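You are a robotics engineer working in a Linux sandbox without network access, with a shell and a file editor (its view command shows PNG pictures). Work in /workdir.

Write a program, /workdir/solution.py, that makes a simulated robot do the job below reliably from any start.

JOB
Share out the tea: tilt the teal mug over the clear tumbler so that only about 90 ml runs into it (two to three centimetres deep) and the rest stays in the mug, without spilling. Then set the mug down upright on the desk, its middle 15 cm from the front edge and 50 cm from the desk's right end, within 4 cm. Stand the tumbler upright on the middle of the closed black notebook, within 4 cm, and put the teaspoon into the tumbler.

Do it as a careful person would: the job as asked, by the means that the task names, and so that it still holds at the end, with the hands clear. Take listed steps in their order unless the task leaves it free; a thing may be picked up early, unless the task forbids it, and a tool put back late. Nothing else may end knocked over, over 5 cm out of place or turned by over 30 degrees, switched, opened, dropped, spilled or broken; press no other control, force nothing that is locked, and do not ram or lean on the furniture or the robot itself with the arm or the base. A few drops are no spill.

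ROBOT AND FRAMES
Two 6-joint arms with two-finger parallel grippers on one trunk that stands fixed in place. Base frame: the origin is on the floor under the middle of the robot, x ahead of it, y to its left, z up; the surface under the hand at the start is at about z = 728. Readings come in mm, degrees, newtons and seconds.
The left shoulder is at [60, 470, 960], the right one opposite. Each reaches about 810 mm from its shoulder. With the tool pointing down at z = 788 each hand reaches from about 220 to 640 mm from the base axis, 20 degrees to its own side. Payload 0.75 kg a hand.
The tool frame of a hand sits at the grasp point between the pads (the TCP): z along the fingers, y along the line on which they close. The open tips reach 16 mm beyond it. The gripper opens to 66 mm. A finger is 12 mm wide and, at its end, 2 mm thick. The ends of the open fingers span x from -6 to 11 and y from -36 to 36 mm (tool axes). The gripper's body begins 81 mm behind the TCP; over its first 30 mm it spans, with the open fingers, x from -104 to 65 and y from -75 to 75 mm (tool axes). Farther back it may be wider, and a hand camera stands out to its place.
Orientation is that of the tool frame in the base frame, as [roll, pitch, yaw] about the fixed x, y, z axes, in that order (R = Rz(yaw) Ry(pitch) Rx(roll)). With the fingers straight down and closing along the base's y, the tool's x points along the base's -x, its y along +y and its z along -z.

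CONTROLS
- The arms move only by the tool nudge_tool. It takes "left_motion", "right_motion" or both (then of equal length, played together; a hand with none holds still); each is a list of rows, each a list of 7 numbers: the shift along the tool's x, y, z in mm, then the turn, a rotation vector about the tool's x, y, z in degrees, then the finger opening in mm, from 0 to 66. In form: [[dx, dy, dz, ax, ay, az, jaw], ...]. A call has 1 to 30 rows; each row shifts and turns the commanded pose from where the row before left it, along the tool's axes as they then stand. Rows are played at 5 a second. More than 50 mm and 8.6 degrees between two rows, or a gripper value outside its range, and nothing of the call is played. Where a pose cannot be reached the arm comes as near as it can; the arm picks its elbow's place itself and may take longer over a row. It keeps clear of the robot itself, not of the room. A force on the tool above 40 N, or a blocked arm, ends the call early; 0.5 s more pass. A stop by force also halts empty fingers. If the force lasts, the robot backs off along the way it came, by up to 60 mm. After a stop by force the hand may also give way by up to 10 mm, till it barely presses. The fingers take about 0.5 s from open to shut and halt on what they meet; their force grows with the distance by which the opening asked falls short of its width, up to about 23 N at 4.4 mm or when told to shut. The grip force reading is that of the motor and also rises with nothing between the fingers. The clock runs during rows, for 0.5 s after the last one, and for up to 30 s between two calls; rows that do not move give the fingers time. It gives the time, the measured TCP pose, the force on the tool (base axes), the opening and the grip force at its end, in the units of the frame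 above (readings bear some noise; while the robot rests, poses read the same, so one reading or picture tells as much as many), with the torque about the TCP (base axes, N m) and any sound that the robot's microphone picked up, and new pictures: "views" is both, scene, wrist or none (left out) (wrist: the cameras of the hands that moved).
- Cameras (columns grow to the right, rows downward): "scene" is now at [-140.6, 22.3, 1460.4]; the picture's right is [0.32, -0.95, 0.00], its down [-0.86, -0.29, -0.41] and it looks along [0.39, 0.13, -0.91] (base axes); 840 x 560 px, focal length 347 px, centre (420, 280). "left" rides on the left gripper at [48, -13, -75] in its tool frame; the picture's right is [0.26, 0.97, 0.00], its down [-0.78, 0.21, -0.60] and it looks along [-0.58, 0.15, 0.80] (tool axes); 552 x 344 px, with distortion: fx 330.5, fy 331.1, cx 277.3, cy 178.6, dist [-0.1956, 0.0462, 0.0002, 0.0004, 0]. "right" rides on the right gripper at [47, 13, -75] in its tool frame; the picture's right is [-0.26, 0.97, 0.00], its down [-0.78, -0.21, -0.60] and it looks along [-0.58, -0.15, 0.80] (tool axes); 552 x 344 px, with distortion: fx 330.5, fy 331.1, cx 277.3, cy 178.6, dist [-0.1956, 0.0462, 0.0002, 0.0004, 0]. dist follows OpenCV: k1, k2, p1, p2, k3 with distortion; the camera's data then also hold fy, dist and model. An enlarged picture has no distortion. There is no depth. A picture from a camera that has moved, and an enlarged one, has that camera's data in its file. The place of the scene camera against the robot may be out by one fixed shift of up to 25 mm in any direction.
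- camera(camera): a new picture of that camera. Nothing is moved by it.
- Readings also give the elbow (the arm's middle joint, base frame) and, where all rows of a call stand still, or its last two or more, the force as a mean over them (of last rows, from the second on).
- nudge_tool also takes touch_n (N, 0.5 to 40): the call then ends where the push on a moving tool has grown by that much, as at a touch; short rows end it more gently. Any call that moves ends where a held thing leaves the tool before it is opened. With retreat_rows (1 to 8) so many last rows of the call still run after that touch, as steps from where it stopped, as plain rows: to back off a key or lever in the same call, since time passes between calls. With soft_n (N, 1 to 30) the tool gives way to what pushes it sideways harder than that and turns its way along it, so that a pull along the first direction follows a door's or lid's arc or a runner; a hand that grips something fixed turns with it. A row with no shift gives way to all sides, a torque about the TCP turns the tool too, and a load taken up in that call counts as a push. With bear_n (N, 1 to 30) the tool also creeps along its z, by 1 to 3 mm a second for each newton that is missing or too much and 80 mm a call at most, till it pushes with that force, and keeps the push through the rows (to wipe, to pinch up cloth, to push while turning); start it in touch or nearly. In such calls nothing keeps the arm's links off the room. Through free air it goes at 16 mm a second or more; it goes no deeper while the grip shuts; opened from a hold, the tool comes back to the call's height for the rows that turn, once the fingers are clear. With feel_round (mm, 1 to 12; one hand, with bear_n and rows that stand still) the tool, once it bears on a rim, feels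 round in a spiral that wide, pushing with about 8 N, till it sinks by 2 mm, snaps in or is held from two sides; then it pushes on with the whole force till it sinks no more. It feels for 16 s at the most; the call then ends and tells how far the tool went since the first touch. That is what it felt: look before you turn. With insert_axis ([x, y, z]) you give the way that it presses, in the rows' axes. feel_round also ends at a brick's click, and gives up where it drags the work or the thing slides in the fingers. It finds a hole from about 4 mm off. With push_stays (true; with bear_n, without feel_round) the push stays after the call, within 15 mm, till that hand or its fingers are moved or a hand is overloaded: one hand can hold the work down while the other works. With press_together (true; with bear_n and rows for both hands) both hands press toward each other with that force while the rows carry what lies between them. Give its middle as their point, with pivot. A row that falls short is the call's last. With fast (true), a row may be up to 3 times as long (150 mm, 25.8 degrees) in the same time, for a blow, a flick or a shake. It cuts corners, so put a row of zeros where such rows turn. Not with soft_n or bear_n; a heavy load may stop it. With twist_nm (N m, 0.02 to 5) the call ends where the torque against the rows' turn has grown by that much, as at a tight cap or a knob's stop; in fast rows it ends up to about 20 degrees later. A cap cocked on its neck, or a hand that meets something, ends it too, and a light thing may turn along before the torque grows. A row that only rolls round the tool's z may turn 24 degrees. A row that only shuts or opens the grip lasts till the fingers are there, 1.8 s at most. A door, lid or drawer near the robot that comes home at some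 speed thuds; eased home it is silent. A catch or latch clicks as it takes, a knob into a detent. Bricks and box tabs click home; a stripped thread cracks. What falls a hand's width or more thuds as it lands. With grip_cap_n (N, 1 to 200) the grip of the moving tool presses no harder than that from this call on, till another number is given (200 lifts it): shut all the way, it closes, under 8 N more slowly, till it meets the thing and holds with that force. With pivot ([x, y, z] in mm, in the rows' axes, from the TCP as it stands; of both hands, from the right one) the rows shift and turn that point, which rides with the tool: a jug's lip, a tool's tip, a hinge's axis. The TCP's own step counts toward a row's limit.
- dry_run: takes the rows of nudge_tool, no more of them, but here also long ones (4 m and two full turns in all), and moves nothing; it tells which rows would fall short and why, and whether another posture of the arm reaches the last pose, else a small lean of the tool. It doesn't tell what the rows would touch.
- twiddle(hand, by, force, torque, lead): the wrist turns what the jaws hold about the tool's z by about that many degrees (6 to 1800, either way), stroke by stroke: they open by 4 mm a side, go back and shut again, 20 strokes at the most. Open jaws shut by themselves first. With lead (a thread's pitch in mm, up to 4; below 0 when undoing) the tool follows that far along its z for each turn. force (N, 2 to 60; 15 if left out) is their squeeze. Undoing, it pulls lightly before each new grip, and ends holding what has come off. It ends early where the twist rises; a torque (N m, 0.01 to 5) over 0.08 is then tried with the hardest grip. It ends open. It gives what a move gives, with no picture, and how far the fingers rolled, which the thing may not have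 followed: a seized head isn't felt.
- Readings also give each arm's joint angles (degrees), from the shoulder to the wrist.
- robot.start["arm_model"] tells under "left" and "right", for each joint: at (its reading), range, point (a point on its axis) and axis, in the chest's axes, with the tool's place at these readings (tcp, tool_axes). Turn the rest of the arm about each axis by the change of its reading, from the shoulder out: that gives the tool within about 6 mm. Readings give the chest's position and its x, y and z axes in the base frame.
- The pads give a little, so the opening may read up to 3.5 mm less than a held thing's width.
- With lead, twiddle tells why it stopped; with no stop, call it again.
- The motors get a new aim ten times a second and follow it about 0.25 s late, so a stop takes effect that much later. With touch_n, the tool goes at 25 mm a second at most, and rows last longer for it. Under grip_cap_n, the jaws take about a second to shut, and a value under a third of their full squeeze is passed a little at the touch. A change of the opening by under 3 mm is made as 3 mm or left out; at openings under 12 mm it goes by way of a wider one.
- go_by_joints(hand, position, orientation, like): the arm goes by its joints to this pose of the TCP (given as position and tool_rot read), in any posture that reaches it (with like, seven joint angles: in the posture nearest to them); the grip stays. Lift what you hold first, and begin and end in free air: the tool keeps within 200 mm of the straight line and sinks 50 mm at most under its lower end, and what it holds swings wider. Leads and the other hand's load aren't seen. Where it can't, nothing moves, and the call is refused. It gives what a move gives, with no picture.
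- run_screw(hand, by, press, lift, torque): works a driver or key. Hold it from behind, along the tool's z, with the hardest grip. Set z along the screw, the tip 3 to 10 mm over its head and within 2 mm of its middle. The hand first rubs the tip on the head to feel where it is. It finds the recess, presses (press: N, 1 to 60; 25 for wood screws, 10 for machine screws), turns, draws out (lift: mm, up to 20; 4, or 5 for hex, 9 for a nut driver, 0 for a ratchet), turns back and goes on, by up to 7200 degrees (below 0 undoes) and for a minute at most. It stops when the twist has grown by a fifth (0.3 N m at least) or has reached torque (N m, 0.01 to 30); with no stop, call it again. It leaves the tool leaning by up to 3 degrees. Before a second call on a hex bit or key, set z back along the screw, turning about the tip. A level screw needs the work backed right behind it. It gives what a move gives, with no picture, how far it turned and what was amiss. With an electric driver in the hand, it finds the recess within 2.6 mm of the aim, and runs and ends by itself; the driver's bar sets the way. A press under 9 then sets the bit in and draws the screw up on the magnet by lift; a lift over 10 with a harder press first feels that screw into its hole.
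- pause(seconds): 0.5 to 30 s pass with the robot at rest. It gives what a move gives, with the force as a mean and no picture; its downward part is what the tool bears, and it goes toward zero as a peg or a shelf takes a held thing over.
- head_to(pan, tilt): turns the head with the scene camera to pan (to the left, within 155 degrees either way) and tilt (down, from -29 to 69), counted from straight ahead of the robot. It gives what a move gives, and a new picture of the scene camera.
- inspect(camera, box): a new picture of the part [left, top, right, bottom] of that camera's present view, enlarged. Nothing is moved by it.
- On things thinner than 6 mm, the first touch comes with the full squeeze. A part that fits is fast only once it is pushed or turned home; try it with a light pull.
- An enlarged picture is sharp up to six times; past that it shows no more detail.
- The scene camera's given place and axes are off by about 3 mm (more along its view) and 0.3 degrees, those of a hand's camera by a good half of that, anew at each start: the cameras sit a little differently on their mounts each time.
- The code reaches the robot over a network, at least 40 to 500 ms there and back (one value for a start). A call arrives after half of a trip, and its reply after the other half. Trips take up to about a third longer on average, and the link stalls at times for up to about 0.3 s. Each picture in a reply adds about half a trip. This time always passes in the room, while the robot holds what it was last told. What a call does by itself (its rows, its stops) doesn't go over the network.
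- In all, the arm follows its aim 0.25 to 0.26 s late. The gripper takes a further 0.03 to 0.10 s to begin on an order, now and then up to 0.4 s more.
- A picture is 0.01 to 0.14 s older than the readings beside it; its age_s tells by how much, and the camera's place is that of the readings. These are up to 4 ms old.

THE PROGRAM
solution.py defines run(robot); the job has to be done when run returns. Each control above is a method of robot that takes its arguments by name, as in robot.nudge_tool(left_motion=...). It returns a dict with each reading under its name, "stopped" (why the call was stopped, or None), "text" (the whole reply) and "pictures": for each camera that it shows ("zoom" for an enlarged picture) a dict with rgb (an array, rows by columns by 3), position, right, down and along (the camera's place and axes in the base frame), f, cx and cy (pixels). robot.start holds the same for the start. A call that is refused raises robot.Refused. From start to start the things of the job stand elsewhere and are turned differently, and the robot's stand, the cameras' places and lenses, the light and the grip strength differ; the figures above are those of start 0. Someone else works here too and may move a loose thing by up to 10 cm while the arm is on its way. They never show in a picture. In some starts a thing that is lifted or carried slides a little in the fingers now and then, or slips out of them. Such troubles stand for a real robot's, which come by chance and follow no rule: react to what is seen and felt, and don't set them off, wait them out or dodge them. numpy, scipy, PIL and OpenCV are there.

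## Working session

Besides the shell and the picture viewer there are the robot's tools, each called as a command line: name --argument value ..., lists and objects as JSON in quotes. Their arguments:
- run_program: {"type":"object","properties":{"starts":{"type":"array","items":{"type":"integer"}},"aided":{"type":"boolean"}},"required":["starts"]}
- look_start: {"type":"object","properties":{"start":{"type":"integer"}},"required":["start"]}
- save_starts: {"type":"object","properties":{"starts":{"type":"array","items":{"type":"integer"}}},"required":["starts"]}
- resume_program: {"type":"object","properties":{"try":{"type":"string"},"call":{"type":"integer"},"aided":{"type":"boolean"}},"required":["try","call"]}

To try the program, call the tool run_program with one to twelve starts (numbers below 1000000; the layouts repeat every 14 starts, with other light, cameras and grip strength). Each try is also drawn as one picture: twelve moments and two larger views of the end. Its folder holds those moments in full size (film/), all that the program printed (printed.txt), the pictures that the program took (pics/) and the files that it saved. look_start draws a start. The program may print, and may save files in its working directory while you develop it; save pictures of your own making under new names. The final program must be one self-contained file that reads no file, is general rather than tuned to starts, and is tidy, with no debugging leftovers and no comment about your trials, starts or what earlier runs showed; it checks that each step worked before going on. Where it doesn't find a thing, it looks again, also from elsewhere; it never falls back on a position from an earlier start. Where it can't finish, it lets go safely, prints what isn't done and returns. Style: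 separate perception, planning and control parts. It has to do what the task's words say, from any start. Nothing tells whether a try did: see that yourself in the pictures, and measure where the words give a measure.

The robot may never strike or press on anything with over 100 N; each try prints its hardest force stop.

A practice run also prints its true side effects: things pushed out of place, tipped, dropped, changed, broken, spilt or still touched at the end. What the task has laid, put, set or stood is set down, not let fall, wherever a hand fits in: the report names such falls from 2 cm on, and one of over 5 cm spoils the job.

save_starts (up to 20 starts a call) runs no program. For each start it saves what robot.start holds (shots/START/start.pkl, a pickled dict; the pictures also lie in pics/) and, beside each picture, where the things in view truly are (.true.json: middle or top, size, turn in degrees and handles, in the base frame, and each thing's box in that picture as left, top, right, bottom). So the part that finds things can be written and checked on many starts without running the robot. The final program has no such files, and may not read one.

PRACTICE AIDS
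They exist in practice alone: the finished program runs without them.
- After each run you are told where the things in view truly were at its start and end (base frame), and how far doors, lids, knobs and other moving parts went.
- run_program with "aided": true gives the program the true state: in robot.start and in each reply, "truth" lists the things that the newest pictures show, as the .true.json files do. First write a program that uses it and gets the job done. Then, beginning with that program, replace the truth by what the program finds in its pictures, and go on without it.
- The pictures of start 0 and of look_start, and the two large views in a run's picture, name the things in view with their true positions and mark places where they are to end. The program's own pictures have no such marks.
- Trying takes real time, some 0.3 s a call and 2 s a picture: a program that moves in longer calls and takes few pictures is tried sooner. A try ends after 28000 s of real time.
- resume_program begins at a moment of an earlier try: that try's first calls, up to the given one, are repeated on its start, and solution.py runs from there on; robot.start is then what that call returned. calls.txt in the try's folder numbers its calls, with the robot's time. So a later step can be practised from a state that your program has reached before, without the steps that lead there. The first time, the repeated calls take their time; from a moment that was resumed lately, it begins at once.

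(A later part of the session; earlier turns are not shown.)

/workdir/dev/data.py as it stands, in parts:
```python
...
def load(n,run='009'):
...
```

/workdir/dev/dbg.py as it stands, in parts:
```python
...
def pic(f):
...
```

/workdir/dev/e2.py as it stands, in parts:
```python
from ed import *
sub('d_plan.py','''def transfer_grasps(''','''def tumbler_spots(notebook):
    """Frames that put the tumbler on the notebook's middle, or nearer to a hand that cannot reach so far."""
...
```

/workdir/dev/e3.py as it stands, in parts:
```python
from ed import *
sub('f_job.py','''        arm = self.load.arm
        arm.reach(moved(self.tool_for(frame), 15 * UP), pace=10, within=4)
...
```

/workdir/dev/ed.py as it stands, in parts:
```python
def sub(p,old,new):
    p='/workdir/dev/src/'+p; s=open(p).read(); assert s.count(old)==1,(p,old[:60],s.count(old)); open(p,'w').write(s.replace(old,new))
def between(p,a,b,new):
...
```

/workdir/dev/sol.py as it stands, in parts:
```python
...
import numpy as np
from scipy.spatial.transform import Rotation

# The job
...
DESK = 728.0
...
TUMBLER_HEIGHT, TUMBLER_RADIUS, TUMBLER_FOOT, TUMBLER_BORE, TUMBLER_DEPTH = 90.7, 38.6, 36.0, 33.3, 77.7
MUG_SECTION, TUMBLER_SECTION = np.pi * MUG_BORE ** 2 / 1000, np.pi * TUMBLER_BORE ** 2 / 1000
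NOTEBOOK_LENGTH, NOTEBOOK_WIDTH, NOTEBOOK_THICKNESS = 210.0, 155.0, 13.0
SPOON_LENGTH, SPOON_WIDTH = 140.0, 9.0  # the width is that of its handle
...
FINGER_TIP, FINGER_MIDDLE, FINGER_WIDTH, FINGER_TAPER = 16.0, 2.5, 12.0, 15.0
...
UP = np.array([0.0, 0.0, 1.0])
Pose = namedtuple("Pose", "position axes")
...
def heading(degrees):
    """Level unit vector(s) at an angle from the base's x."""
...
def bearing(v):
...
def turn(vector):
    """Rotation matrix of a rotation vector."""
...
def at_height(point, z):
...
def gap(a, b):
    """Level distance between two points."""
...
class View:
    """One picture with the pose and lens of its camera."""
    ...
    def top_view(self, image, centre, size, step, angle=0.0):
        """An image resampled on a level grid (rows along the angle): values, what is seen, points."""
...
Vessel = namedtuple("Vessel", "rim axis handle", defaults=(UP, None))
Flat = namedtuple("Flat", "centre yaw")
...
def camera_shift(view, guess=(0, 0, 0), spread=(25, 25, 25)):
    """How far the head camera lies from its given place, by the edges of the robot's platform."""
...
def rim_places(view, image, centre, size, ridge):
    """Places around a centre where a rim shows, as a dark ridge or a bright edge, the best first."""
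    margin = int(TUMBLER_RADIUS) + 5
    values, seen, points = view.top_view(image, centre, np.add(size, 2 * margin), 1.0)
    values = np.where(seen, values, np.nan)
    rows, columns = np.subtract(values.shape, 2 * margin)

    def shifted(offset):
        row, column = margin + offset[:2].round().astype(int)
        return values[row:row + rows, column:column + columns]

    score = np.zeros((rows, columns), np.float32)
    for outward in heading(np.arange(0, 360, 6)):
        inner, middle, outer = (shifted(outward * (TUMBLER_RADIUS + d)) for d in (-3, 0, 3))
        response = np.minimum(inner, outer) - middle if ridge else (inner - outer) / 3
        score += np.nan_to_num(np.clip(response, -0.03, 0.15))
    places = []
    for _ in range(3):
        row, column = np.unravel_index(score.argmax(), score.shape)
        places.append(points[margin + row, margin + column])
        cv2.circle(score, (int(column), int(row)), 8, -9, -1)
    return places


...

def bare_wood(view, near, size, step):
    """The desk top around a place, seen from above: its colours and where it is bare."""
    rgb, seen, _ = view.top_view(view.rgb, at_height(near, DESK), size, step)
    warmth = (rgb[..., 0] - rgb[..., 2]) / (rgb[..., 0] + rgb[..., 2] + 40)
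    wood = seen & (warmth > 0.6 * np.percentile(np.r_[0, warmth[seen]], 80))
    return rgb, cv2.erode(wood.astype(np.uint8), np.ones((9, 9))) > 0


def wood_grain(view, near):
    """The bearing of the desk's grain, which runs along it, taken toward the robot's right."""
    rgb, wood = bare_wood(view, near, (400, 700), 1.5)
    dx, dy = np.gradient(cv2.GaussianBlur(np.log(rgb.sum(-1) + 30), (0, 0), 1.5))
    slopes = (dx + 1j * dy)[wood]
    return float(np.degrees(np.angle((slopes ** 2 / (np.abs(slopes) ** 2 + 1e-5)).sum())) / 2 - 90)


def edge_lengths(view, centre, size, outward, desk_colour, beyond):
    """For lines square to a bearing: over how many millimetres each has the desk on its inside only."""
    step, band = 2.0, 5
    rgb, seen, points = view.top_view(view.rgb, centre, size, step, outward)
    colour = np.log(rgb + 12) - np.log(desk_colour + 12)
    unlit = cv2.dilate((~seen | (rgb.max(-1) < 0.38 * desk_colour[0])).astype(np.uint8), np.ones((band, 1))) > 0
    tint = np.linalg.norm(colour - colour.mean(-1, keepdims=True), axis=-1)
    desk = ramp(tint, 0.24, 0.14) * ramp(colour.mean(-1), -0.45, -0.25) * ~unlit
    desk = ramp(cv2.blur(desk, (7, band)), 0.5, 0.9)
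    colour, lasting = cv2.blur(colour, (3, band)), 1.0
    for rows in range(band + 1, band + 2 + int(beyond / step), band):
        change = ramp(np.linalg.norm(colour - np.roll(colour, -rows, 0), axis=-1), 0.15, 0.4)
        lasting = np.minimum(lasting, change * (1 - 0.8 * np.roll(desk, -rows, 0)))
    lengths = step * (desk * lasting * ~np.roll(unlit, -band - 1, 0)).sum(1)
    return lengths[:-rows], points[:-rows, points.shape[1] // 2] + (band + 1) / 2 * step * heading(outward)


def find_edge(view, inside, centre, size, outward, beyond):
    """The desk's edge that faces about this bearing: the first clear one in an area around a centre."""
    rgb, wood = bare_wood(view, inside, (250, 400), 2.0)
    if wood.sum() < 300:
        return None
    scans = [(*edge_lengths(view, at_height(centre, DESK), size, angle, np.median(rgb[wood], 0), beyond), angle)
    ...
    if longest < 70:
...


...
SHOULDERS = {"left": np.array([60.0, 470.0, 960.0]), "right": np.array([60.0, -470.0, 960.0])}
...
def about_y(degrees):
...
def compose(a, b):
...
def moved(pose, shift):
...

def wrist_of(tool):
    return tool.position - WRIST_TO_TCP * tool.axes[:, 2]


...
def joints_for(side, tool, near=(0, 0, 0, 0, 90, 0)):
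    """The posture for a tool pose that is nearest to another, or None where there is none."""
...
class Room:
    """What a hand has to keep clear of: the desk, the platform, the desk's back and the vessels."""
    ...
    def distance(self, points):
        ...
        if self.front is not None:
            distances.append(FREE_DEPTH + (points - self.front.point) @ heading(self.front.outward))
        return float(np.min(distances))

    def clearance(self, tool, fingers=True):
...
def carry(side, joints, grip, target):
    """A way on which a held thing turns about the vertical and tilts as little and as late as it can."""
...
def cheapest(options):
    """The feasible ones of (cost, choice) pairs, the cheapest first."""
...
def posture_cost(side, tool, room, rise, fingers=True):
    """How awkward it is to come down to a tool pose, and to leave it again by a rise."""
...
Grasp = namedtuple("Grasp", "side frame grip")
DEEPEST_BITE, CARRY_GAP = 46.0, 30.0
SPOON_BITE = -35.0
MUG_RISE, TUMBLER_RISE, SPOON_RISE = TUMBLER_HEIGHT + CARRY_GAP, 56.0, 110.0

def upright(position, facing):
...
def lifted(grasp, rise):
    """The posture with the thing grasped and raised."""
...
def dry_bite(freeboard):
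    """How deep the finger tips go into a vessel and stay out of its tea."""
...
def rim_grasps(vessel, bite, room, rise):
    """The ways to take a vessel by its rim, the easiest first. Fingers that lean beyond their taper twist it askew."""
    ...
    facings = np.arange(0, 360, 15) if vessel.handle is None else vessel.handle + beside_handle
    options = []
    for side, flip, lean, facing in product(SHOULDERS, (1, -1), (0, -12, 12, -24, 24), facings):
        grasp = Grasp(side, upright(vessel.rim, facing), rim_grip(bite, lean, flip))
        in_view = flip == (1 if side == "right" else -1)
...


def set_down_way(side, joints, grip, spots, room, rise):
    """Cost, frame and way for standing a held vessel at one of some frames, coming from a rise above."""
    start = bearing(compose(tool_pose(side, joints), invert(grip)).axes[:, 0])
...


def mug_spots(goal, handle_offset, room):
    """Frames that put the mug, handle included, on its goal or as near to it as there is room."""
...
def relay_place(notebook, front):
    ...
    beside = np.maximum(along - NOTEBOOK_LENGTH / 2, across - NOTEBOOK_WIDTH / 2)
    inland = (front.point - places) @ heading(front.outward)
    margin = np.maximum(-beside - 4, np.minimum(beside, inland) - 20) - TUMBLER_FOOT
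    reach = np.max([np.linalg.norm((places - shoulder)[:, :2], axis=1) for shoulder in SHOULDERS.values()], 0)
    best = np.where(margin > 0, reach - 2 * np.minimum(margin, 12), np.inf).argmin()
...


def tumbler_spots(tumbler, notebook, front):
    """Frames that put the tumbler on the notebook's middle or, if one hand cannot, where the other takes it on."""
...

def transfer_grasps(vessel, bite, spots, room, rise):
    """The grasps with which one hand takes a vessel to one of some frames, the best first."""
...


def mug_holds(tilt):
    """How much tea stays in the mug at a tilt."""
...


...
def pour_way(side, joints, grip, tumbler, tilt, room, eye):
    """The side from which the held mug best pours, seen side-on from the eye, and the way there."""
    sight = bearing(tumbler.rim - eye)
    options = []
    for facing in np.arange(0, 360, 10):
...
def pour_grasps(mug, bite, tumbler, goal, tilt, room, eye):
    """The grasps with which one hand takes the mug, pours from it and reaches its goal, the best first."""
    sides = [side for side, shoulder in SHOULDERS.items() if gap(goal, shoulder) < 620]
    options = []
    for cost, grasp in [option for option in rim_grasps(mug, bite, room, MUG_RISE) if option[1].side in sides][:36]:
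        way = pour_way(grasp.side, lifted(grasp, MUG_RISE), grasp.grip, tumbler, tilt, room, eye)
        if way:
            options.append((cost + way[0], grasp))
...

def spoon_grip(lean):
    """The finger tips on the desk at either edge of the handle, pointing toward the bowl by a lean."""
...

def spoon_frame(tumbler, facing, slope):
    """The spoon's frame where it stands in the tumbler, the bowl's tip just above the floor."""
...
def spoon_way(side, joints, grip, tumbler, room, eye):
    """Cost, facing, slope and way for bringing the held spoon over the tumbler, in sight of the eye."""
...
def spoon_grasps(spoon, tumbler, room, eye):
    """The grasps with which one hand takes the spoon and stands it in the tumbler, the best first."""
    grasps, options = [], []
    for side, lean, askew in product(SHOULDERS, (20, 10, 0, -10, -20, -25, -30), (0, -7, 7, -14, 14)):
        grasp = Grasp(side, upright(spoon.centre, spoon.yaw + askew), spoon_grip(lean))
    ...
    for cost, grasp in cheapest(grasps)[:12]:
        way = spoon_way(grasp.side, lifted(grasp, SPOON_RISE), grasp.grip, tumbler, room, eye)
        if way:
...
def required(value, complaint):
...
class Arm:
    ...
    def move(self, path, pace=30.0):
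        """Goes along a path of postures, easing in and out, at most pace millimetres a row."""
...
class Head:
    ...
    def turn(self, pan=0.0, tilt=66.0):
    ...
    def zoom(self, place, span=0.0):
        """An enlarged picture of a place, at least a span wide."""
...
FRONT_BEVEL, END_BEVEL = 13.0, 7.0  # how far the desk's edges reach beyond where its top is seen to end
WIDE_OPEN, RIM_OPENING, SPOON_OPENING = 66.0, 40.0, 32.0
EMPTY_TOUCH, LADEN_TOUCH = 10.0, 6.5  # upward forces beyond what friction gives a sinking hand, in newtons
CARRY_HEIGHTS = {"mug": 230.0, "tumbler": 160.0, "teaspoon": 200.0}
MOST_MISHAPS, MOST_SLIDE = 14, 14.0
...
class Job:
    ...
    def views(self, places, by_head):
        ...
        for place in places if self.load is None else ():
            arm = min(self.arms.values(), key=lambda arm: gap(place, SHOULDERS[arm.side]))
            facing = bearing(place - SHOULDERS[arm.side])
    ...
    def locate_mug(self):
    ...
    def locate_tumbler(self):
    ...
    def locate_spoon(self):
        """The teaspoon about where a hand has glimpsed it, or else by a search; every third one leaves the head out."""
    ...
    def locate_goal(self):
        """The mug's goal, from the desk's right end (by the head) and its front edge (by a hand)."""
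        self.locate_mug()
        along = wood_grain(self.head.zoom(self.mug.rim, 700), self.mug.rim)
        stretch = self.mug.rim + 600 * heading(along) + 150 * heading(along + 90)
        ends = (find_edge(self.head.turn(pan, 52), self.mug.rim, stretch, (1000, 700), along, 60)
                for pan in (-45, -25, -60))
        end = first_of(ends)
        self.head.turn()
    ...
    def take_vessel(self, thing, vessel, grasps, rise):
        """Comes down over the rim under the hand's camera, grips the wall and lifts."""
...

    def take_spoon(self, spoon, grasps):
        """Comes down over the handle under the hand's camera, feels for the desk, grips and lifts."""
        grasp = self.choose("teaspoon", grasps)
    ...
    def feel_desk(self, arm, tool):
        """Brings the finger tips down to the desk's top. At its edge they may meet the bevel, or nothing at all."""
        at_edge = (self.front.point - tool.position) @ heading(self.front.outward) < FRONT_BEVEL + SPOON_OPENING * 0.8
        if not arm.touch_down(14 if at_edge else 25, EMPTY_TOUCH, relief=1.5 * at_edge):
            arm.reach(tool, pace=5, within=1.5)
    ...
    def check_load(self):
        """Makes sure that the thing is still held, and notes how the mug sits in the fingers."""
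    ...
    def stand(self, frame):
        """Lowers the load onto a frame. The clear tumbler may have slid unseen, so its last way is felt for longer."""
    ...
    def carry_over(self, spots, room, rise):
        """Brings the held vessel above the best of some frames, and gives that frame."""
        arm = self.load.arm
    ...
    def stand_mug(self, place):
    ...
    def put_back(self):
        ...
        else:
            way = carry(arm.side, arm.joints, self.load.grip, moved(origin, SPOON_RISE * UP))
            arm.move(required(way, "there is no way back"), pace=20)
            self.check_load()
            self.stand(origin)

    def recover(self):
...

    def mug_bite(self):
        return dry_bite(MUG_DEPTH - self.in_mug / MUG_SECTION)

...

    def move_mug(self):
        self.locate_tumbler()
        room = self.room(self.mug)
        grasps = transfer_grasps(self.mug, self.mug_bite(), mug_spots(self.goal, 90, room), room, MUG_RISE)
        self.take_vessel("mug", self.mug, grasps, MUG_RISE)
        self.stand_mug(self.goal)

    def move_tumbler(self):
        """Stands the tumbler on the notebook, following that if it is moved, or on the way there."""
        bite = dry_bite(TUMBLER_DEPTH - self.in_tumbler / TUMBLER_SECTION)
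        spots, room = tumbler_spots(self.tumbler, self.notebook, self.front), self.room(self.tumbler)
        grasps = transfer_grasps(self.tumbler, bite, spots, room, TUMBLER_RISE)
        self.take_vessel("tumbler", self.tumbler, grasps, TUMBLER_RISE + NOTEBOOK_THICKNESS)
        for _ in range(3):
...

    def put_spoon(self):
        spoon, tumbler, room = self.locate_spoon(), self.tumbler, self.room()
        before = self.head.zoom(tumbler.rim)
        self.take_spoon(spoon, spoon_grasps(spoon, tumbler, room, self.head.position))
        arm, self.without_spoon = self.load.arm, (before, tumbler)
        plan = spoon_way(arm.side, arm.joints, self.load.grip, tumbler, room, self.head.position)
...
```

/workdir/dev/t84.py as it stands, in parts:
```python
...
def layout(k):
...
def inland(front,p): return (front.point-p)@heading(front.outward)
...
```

```bash
cd /workdir/dev; cat > /tmp/e1.py <<'EOF'
import sys; sys.path.insert(0,'/workdir/dev')
from ed import *
sub('a_head.py','''from scipy.spatial.transform import Rotation
''','''from scipy.spatial import KDTree
from scipy.spatial.transform import Rotation
''')
between('c_things.py','def bare_wood(','def edge_lengths','''def bare_wood(view, near, size, step):
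    """The desk top around a place, seen from above: its colours, where it is bare, and its points."""
    rgb, seen, points = view.top_view(view.rgb, at_height(near, DESK), size, step)
    warmth = (rgb[..., 0] - rgb[..., 2]) / (rgb[..., 0] + rgb[..., 2] + 40)
    wood = seen & (warmth > 0.6 * np.percentile(np.r_[0, warmth[seen]], 80))
    return rgb, cv2.erode(wood.astype(np.uint8), np.ones((9, 9))) > 0, points


def find_clutter(view, near):
    """The points around a place where the desk is not seen to be bare."""
    _, wood, points = bare_wood(view, near, (560, 560), 2.0)
    return points[~wood]


def wood_grain(view, near):
    """The bearing of the desk's grain, which runs along it, taken toward the robot's right."""
    rgb, wood, _ = bare_wood(view, near, (400, 700), 1.5)
    dx, dy = np.gradient(cv2.GaussianBlur(np.log(rgb.sum(-1) + 30), (0, 0), 1.5))
    slopes = (dx + 1j * dy)[wood]
    return float(np.degrees(np.angle((slopes ** 2 / (np.abs(slopes) ** 2 + 1e-5)).sum())) / 2 - 90)


''')
sub('c_things.py','rgb, wood = bare_wood(view, inside','rgb, wood, _ = bare_wood(view, inside')
sub('d_plan.py','''def wrist_of(tool):''','''def inland(front, points):
    """How far points lie behind the desk's front edge."""
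    return (front.point - points) @ heading(front.outward)


def nearest_side(place):
    return min(SHOULDERS, key=lambda side: gap(place, SHOULDERS[side]))


def wrist_of(tool):''')
sub('d_plan.py','FREE_DEPTH + (points - self.front.point) @ heading(self.front.outward)','FREE_DEPTH - inland(self.front, points)')
sub('d_plan.py','''    inland = (front.point - places) @ heading(front.outward)
    margin = np.maximum(-beside - 4, np.minimum(beside, inland) - 20) - TUMBLER_FOOT
''','''    margin = np.maximum(-beside - 4, np.minimum(beside, inland(front, places)) - 20) - TUMBLER_FOOT
''')
sub('d_plan.py','''SPOON_BITE = -35.0
''','''SPOON_BITE, SPOON_NECK = -35.0, 10.0
POUR_REACH = 600.0
''')
sub('d_plan.py','"""Cost, frame and way for standing a held vessel at one of some frames, coming from a rise above."""','"""Cost, frame and way for setting a held thing down at one of some frames, coming from a rise above."""')
between('d_plan.py','def transfer_grasps(','def mug_holds','''def free_frames(near, length, radius, clutter, front):
    """Frames around a place in which a thing of this length and radius has the bare desk to itself."""
    tree, steps = KDTree(clutter[:, :2]), range(-175, 176, 25)
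    for x, y, facing in product(steps, steps, range(0, 360, 30)):
        spine = near + [x, y, 0] + np.linspace(-length / 2, length / 2, 5)[:, None] * heading(facing)
        if min(tree.query(spine[:, :2])[0].min(), inland(front, spine).min() - 20) > radius:
            yield upright(spine[2], facing)


def pour_spots(tumbler, mug, goal, clutter, front):
    """Frames near the tumbler where it is easy to pour into, and clear of the mug and its goal."""
    def cost(place):
        far = max(gap(place, SHOULDERS[nearest_side(goal)]) - POUR_REACH + 70, 0)
        cramped = max(140 - min(gap(place, mug.rim), gap(place, goal)), 0)
        return (far + cramped) / 20 + gap(place, tumbler.rim) / 200

    frames = free_frames(tumbler.rim, 0, TUMBLER_RADIUS + 5, clutter, front)
    return cheapest((cost(frame.position), frame) for frame in frames)[:120]


def transfer_grasps(grasps, spots, room, rise):
    """Those of some (cost, grasp) pairs with which the hand also gets to one of some frames, the best first."""
    places, plans = {}, []
    for cost, grasp in grasps:
        kind = (grasp.side, *(part.round(2).tobytes() for part in grasp.grip))
        if kind not in places:
            places[kind] = min((extra + posture_cost(grasp.side, compose(frame, grasp.grip), room, rise)
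                                for extra, frame in spots), default=np.inf)
        plans.append((cost + places[kind], grasp))
    return [grasp for _, grasp in cheapest(plans)[:10]
            if set_down_way(grasp.side, lifted(grasp, rise), grasp.grip, spots, room, rise)]


''')
sub('d_plan.py','''    sight = bearing(tumbler.rim - eye)
''','''    if gap(tumbler.rim, SHOULDERS[side]) > POUR_REACH:
        return None
    sight = bearing(tumbler.rim - eye)
''')
sub('d_plan.py','''    sides = [side for side, shoulder in SHOULDERS.items() if gap(goal, shoulder) < 620]
    options = []
    for cost, grasp in [option for option in rim_grasps(mug, bite, room, MUG_RISE) if option[1].side in sides][:36]:
        way = pour_way(grasp.side, lifted(grasp, MUG_RISE), grasp.grip, tumbler, tilt, room, eye)
''','''    side, options = nearest_side(goal), []
    for cost, grasp in [option for option in rim_grasps(mug, bite, room, MUG_RISE) if option[1].side == side][:36]:
        way = pour_way(side, lifted(grasp, MUG_RISE), grasp.grip, tumbler, tilt, room, eye)
''')
between('d_plan.py','def spoon_grip(','def spoon_frame','''def spoon_grip(lean, bite=SPOON_BITE, roll=0):
    """The open finger tips on the desk at either edge of the handle, pointing toward the bowl by a lean."""
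    axes = turn([roll, 0, 0]) @ about_y(180 - lean)
    corner = FINGER_WIDTH * max(np.sin(np.radians(lean)), 0) + SPOON_OPENING / 2 * np.sin(np.radians(abs(roll)))
    return Pose(np.array([bite, 0, corner]) - FINGER_TIP * axes[:, 2], axes)


def handle_grasps(spoon, room, any_way=False):
    """The ways to take the spoon by its handle's end or, if any way will do, also by its neck; the easiest first."""
    leans = (20, 10, 0, -10, -20, -25, -30)
    grips = [(lean, SPOON_BITE, 0) for lean in leans]
    grips += [*product((30, *leans, -35), [SPOON_NECK], (0, -10, 10, -20, 20))] * any_way
    options = []
    for side, (lean, bite, roll), askew in product(SHOULDERS, grips, (0, -7, 7, -14, 14)):
        grasp = Grasp(side, upright(spoon.centre, spoon.yaw + askew), spoon_grip(lean, bite, roll))
        cost = posture_cost(side, compose(grasp.frame, grasp.grip), room, SPOON_RISE)
        options.append((cost + abs(10 - lean) / 100 + (askew / 10) ** 2 + abs(roll) / 40, grasp))
    return cheapest(options)


def spoon_spots(spoon, tumbler, clutter, room):
    """Frames near the spoon from which the hand on the tumbler's side takes it with ease."""
    def cost(frame):
        tools = (compose(frame, spoon_grip(lean)) for lean in (10, -20))
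        ease = min(posture_cost(nearest_side(tumbler.rim), tool, room, SPOON_RISE) for tool in tools)
        return 2 * ease + gap(frame.position, spoon.centre) / 200

    return cheapest((cost(frame), frame) for frame in free_frames(spoon.centre, SPOON_LENGTH, 18, clutter, room.front))


''')
between('d_plan.py','''    grasps, options = [], []
    for side, lean, askew in product(SHOULDERS, (20, 10, 0, -10, -20, -25, -30)''','''        way = spoon_way(''','''    options = []
    for cost, grasp in handle_grasps(spoon, room)[:12]:
''')
sub('d_plan.py','''DEEPEST_BITE, CARRY_GAP = 46.0, 30.0
''','''WIDE_OPEN, RIM_OPENING, SPOON_OPENING = 66.0, 40.0, 32.0
DEEPEST_BITE, CARRY_GAP = 46.0, 30.0
''')
sub('f_job.py','''WIDE_OPEN, RIM_OPENING, SPOON_OPENING = 66.0, 40.0, 32.0
''','')
sub('f_job.py','arm = min(self.arms.values(), key=lambda arm: gap(place, SHOULDERS[arm.side]))','arm = self.arms[nearest_side(place)]')
sub('f_job.py','''        at_edge = (self.front.point - tool.position) @ heading(self.front.outward) < FRONT_BEVEL + SPOON_OPENING * 0.8
''','''        at_edge = inland(self.front, tool.position) < FRONT_BEVEL + 0.8 * SPOON_OPENING
''')
sub('f_job.py','''            way = carry(arm.side, arm.joints, self.load.grip, moved(origin, SPOON_RISE * UP))
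            arm.move(required(way, "there is no way back"), pace=20)
            self.check_load()
            self.stand(origin)
''','''            self.stand(self.carry_over([(0.0, origin)], self.room(), SPOON_RISE))
''')
sub('f_job.py','"""Brings the held vessel above the best of some frames, and gives that frame."""','"""Brings the load above the best of some frames, and gives that frame."""')
sub('f_job.py','''        self.locate_mug()
        self.locate_tumbler()
        if not self.in_tumbler:
''','''        self.locate_mug()
        self.locate_tumbler()
        if gap(self.tumbler.rim, SHOULDERS[nearest_side(self.goal)]) > POUR_REACH:
            return self.fetch_tumbler()
        if not self.in_tumbler:
''')
sub('f_job.py','''    def mug_bite(self):
''','''    def fetch_tumbler(self):
        """Stands the tumbler within reach of the hand that pours."""
        clutter = find_clutter(self.head.zoom(self.tumbler.rim, 700), self.tumbler.rim)
        spots = pour_spots(self.tumbler, self.mug, self.goal, clutter, self.front)
        self.take_tumbler(spots)
        frame = self.carry_over(spots, self.room(self.tumbler), TUMBLER_RISE)
        self.stand(frame)
        self.tumbler = Vessel(frame.position)

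    def mug_bite(self):
''')
between('f_job.py','    def move_mug(self):','        for _ in range(3):\n            last = self.notebook','''    def move_mug(self):
        self.locate_tumbler()
        room = self.room(self.mug)
        grasps = rim_grasps(self.mug, self.mug_bite(), room, MUG_RISE)
        grasps = transfer_grasps(grasps, mug_spots(self.goal, 90, room), room, MUG_RISE)
        self.take_vessel("mug", self.mug, grasps, MUG_RISE)
        self.stand_mug(self.goal)

    def move_tumbler(self):
        """Stands the tumbler on the notebook, following that if it is moved, or on the way there."""
        room = self.room(self.tumbler)
        self.take_tumbler(tumbler_spots(self.tumbler, self.notebook, self.front))
''')
sub('f_job.py','''    def take_spoon(self, spoon, grasps):
''','''    def take_tumbler(self, spots):
        bite, room = dry_bite(TUMBLER_DEPTH - self.in_tumbler / TUMBLER_SECTION), self.room(self.tumbler)
        grasps = transfer_grasps(rim_grasps(self.tumbler, bite, room, TUMBLER_RISE), spots, room, TUMBLER_RISE)
        self.take_vessel("tumbler", self.tumbler, grasps, TUMBLER_RISE + NOTEBOOK_THICKNESS)

    def take_spoon(self, spoon, grasps):
''')
sub('f_job.py','''    def put_spoon(self):
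        spoon, tumbler, room = self.locate_spoon(), self.tumbler, self.room()
        before = self.head.zoom(tumbler.rim)
        self.take_spoon(spoon, spoon_grasps(spoon, tumbler, room, self.head.position))
''','''    def fetch_spoon(self, spoon):
        """Lays the teaspoon where a hand can take it by its handle's end."""
        clutter, room = find_clutter(self.head.zoom(spoon.centre, 700), spoon.centre), self.room()
        spots = spoon_spots(spoon, self.tumbler, clutter, room)
        self.take_spoon(spoon, transfer_grasps(handle_grasps(spoon, room, any_way=True), spots, room, SPOON_RISE))
        self.stand(self.carry_over(spots, room, SPOON_RISE))

    def put_spoon(self):
        spoon, tumbler, room = self.locate_spoon(), self.tumbler, self.room()
        grasps = spoon_grasps(spoon, tumbler, room, self.head.position)
        if not grasps:
            return self.fetch_spoon(spoon)
        before = self.head.zoom(tumbler.rim)
        self.take_spoon(spoon, grasps)
''')
EOF
python /tmp/e1.py; python build.py; awk 'length>120' sol.py; ls ../runs/045_start50003/pics | tail -32 | grep png | tr '\n' ' '; grep -n -c . ../runs/045_start50003/calls.txt; sed -n '140,175p' ../runs/045_start50003/calls.txt | tr '\n' ';'
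```

```text
1862 lines
307_left.png 311_right.png 314_left.png 316_zoom.png 317_zoom.png 318_zoom.png 319_zoom.png 320_zoom.png 321_zoom.png 323_zoom.png 324_zoom.png 325_zoom.png 326_zoom.png 327_zoom.png 328_zoom.png 329_zoom.png 285
140 246.5 s nudge_tool;141 247.6 s nudge_tool;142 248.8 s nudge_tool;143 249.9 s nudge_tool;144 251.1 s nudge_tool;145 252.2 s nudge_tool;146 253.5 s nudge_tool;147 254.6 s nudge_tool;148 255.8 s nudge_tool;149 256.9 s nudge_tool;150 258.2 s nudge_tool;151 259.3 s nudge_tool;152 260.5 s nudge_tool;153 261.6 s nudge_tool;154 262.8 s nudge_tool;155 264.3 s nudge_tool;156 267.1 s nudge_tool;157 268.8 s nudge_tool;158 275.2 s nudge_tool;159 281.5 s nudge_tool;160 281.8 s inspect;161 282.1 s inspect;162 282.6 s inspect;163 283.4 s inspect;164 288.1 s inspect;165 298.1 s inspect;166 303.1 s nudge_tool;167 307.3 s nudge_tool;168 307.5 s camera;169 310.1 s nudge_tool;170 310.4 s camera;171 316.9 s nudge_tool;172 321.1 s nudge_tool;173 325.3 s nudge_tool;174 325.6 s inspect;175 325.9 s inspect;
```

```bash
cd /workdir/dev; cat > t86.py <<'EOF'
from t84 import *
import pickle
def view(k):
    p=pickle.load(open(f'/workdir/shots/{k}/start.pkl','rb'))['pictures']['scene']; return View(p,camera_shift(View(p)))
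def fetch(k,p,nbshift=0):
    front,goal,mug,tum,nb,sp=layout(k); placed=Vessel(at_height(goal,824),UP,front.outward); t=Vessel(nb.centre+nbshift+90.7*UP); room=Room(front,[placed,t]); t0=time.time()
    if spoon_grasps(p,t,room,eye): return 'direct'
    spots=spoon_spots(p,t,find_clutter(view(k),p.centre),room)
    G=transfer_grasps(handle_grasps(p,room,True),spots,room,SPOON_RISE)
    if not G: return f'NO FETCH spots {len(spots)} grasps {len(handle_grasps(p,room,True))}'
    g=G[0]; tool=compose(g.frame,g.grip); c,fr,way=set_down_way(g.side,lifted(g,SPOON_RISE),g.grip,spots,room,SPOON_RISE)
    q=Flat(fr.position,bearing(fr.axes[:,0])); D=spoon_grasps(q,t,room,eye)
    return f'fetch {g.side} bite {(g.grip.position+16*g.grip.axes[:,2])[0]:.0f} z-axis {g.grip.axes[:,2]*57} elbow {joints_for(g.side,tool)[2]:.0f} clear {room.clearance(tool):.0f} to {q.centre[:2]} yaw {q.yaw:.0f} cost {c:.1f} elbow {joints_for(g.side,compose(fr,g.grip))[2]:.0f} then direct {bool(D)} {time.time()-t0:.1f}s'
if __name__=='__main__':
    print(fetch(9,Flat(np.array([679,203,728.]),130)))
    for k,a in((9,0),(9,45),(9,315),(11,135),(11,225),(11,180)):
        sp=layout(k)[5]; p=Flat(sp.centre+95*heading(a),sp.yaw); print(k,a,p.centre[:2],fetch(k,p),flush=True)
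    print(12,fetch(12,layout(12)[5],95*heading(90)))
    for k,a in((3,45),(12,0),(12,45),(12,90),(7,45)):
        front,goal,mug,tum,nb,sp=layout(k); t=Vessel(tum.rim+95*heading(a)); t0=time.time()
        spots=pour_spots(t,mug,goal,find_clutter(view(k),t.rim),front); room=Room(front,[mug])
        G=transfer_grasps(rim_grasps(t,46,room,TUMBLER_RISE),spots,room,TUMBLER_RISE)
        if not G: print(k,a,'none',len(spots)); continue
        g=G[0]; c,fr,way=set_down_way(g.side,lifted(g,TUMBLER_RISE),g.grip,spots,room,TUMBLER_RISE); t2=Vessel(fr.position)
        print(k,a,t.rim,g.side,'to',fr.position,round(c,1),round(time.time()-t0,1),len(pour_grasps(mug,38,t2,goal,35,Room(front,[t2]),eye)))
EOF
python t86.py
```

```text
NO FETCH spots 0 grasps 34
9 0 [734. 270.] NO FETCH spots 0 grasps 0
9 45 [706. 337.] NO FETCH spots 0 grasps 38
9 315 [706. 203.] NO FETCH spots 0 grasps 7
11 135 [244. 388.] fetch left bite 10 z-axis [-10.  19. -53.] elbow 138 clear 26 to [344. 438.] yaw 30 cost 0.6 elbow 116 then direct True 5.2s
11 225 [244. 254.] fetch left bite 10 z-axis [-10.  19. -53.] elbow 126 clear 26 to [369. 279.] yaw 60 cost 0.7 elbow 99 then direct True 4.1s
11 180 [216. 321.] fetch left bite 10 z-axis [  0.  19. -54.] elbow 136 clear 17 to [366. 321.] yaw 90 cost 0.8 elbow 107 then direct True 2.3s
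12 fetch left bite 10 z-axis [ 10.  10. -55.] elbow 140 clear 17 to [319. 477.] yaw 90 cost 0.5 elbow 133 then direct True 3.4s
3 45 [512.  30. 819.] left to [337. -20. 819.] 0.9 0.6 32
12 0 [474.  14. 819.] left to [299. -11. 819.] 1.3 0.6 36
12 45 [446.  81. 819.] left to [296. -19. 819.] 0.9 0.6 36
12 90 [379. 109. 819.] left to [304. -16. 819.] 0.8 0.6 36
7 45 [419.  26. 819.] right to [ 294. -124.  819.] 1.1 0.5 36
```

```bash
cd /workdir/dev; ls ../runs/045_start50003/pics | grep png | sed -n 38,60p | tr '\n' ' '; cat > t87.py <<'EOF'
from t86 import *
import t86
from dbg import pic
p=pic(sorted(__import__('glob').glob('/workdir/runs/045_start50003/pics/*_zoom.png'))[-2]); 
for f in sorted(__import__('glob').glob('/workdir/runs/045_start50003/pics/*_zoom.png')):
    p=pic(f)
    if p['f']<1300 and int(f.split('/')[-1][:3])>215: break
print(f,p['f']); V=View(p); t86.view=lambda k:V
for c in ([679,203],[734,270],[706,337],[706,203],[720,230],[690,300]): print(c,fetch(9,Flat(np.array([*c,728.]),129)))
sp=Flat(np.array([734,270,728.]),128)
for lean,roll,ask in product((-30,-35),(0,10,-10),(0,14)):
    tool=compose(upright(sp.centre,sp.yaw+ask),spoon_grip(lean,10,roll)); print(lean,roll,ask,np.linalg.norm(wrist_of(tool)-SHOULDERS['left']).round(),joints_for('left',tool),joints_for('left',moved(tool,110*UP)))
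EOF
python t87.py
```

```text
090_right.png 093_right.png 099_zoom.png 135_zoom.png 136_zoom.png 137_zoom.png 138_zoom.png 143_left.png 145_left.png 147_left.png 154_zoom.png 190_zoom.png 191_zoom.png 192_zoom.png 193_zoom.png 194_zoom.png 195_zoom.png 199_left.png 201_left.png 206_zoom.png 207_zoom.png 208_zoom.png 209_zoom.png /workdir/runs/045_start50003/pics/217_zoom.png 1075.0
[679, 203] NO FETCH spots 5 grasps 32
[734, 270] NO FETCH spots 8 grasps 0
[706, 337] NO FETCH spots 4 grasps 40
[706, 203] NO FETCH spots 5 grasps 6
[720, 230] NO FETCH spots 6 grasps 1
[690, 300] NO FETCH spots 6 grasps 48
-30 0 0 612.0 None None
-30 0 14 597.0 None [ -12.4   63.5   29.4  -14.4   60.4 -150.2]
-30 10 0 635.0 None None
-30 10 14 611.0 None None
-30 -10 0 591.0 None [ -12.4   60.8   34.8  -14.2   55.8 -132.8]
-30 -10 14 583.0 None [ -15.2   57.4   41.4   -4.1   49.9 -152.8]
-35 0 0 602.0 None [  -9.1   66.7   25.   -25.8   63.7 -130.6]
-35 0 14 583.0 None [ -11.7   57.7   42.8  -19.7   49.1 -144.8]
-35 10 0 623.0 None None
-35 10 14 597.0 None [  -9.    63.9   30.6  -27.6   60.4 -145.8]
-35 -10 0 581.0 None [ -11.3   57.    44.1  -21.1   47.6 -126.2]
-35 -10 14 570.0 [ -14.5   64.7   50.8  -11.7   29.2 -144.9] [ -14.5   53.6   50.8   -8.8   40.1 -148.4]
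```

```bash
cd /workdir/dev; ls; wc -l src/*.py; cat t87.py
```

```text
__pycache__
build.py
core0.py
data.py
dbg.py
e1.py
e2.py
e3.py
ed.py
exp2.py
exp3.py
exp4.py
exp5.py
exp6.json
exp6.py
fit.py
geom.py
good_v28.py
held2.pkl
held_spoons.pkl
ikpath.py
lastz.py
layouts.pkl
level0.py
level1.py
margins.py
mkheld.py
mknb.py
mknb2.py
mkset.py
mont.py
o1.py
o2.py
ortho0.py
plat0.py
plat1.py
shape0.py
shape1.py
show.py
showt.py
sol.py
spoon_cases.pkl
spoon_pics.pkl
src
src_v28
src_v29
stage.py
state2.pkl
stub.py
t1.py
t10.py
t11.py
t12.py
t13.py
t14.py
t15.py
t16.py
t17.py
t18.py
t19.py
t2.py
t20.py
t21.py
t22.py
t23.py
t24.py
t25.py
t26.py
t27.py
t28.py
t29.py
t3.py
t30.py
t31.py
t32.py
t33.py
t34.py
t35.py
t36.py
t37.py
t38.py
t39.py
t4.py
t40.py
t41.py
t42.py
t43.py
t44.py
t45.py
t5.py
t50.py
t51.py
t52.py
t53.py
t6.py
t60.py
t61.py
t62.py
t63.py
t64.py
t65.py
t66.py
t67.py
t68.py
t69.py
t7.py
t70.py
t8.py
t80.py
t81.py
t82.py
t83.py
t84.py
t85.py
t86.py
t87.py
t9.py
touch.pkl
tracer.py
v29.py
view.py
vol.py
wrist0.py
   96 src/a_head.py
  183 src/b_view.py
  438 src/c_things.py
  479 src/d_plan.py
  174 src/e_arm.py
  492 src/f_job.py
 1862 total
from t86 import *
import t86
from dbg import pic
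p=pic(sorted(__import__('glob').glob('/workdir/runs/045_start50003/pics/*_zoom.png'))[-2]); 
for f in sorted(__import__('glob').glob('/workdir/runs/045_start50003/pics/*_zoom.png')):
    p=pic(f)
    if p['f']<1300 and int(f.split('/')[-1][:3])>215: break
print(f,p['f']); V=View(p); t86.view=lambda k:V
for c in ([679,203],[734,270],[706,337],[706,203],[720,230],[690,300]): print(c,fetch(9,Flat(np.array([*c,728.]),129)))
sp=Flat(np.array([734,270,728.]),128)
for lean,roll,ask in product((-30,-35),(0,10,-10),(0,14)):
    tool=compose(upright(sp.centre,sp.yaw+ask),spoon_grip(lean,10,roll)); print(lean,roll,ask,np.linalg.norm(wrist_of(tool)-SHOULDERS['left']).round(),joints_for('left',tool),joints_for('left',moved(tool,110*UP)))
```

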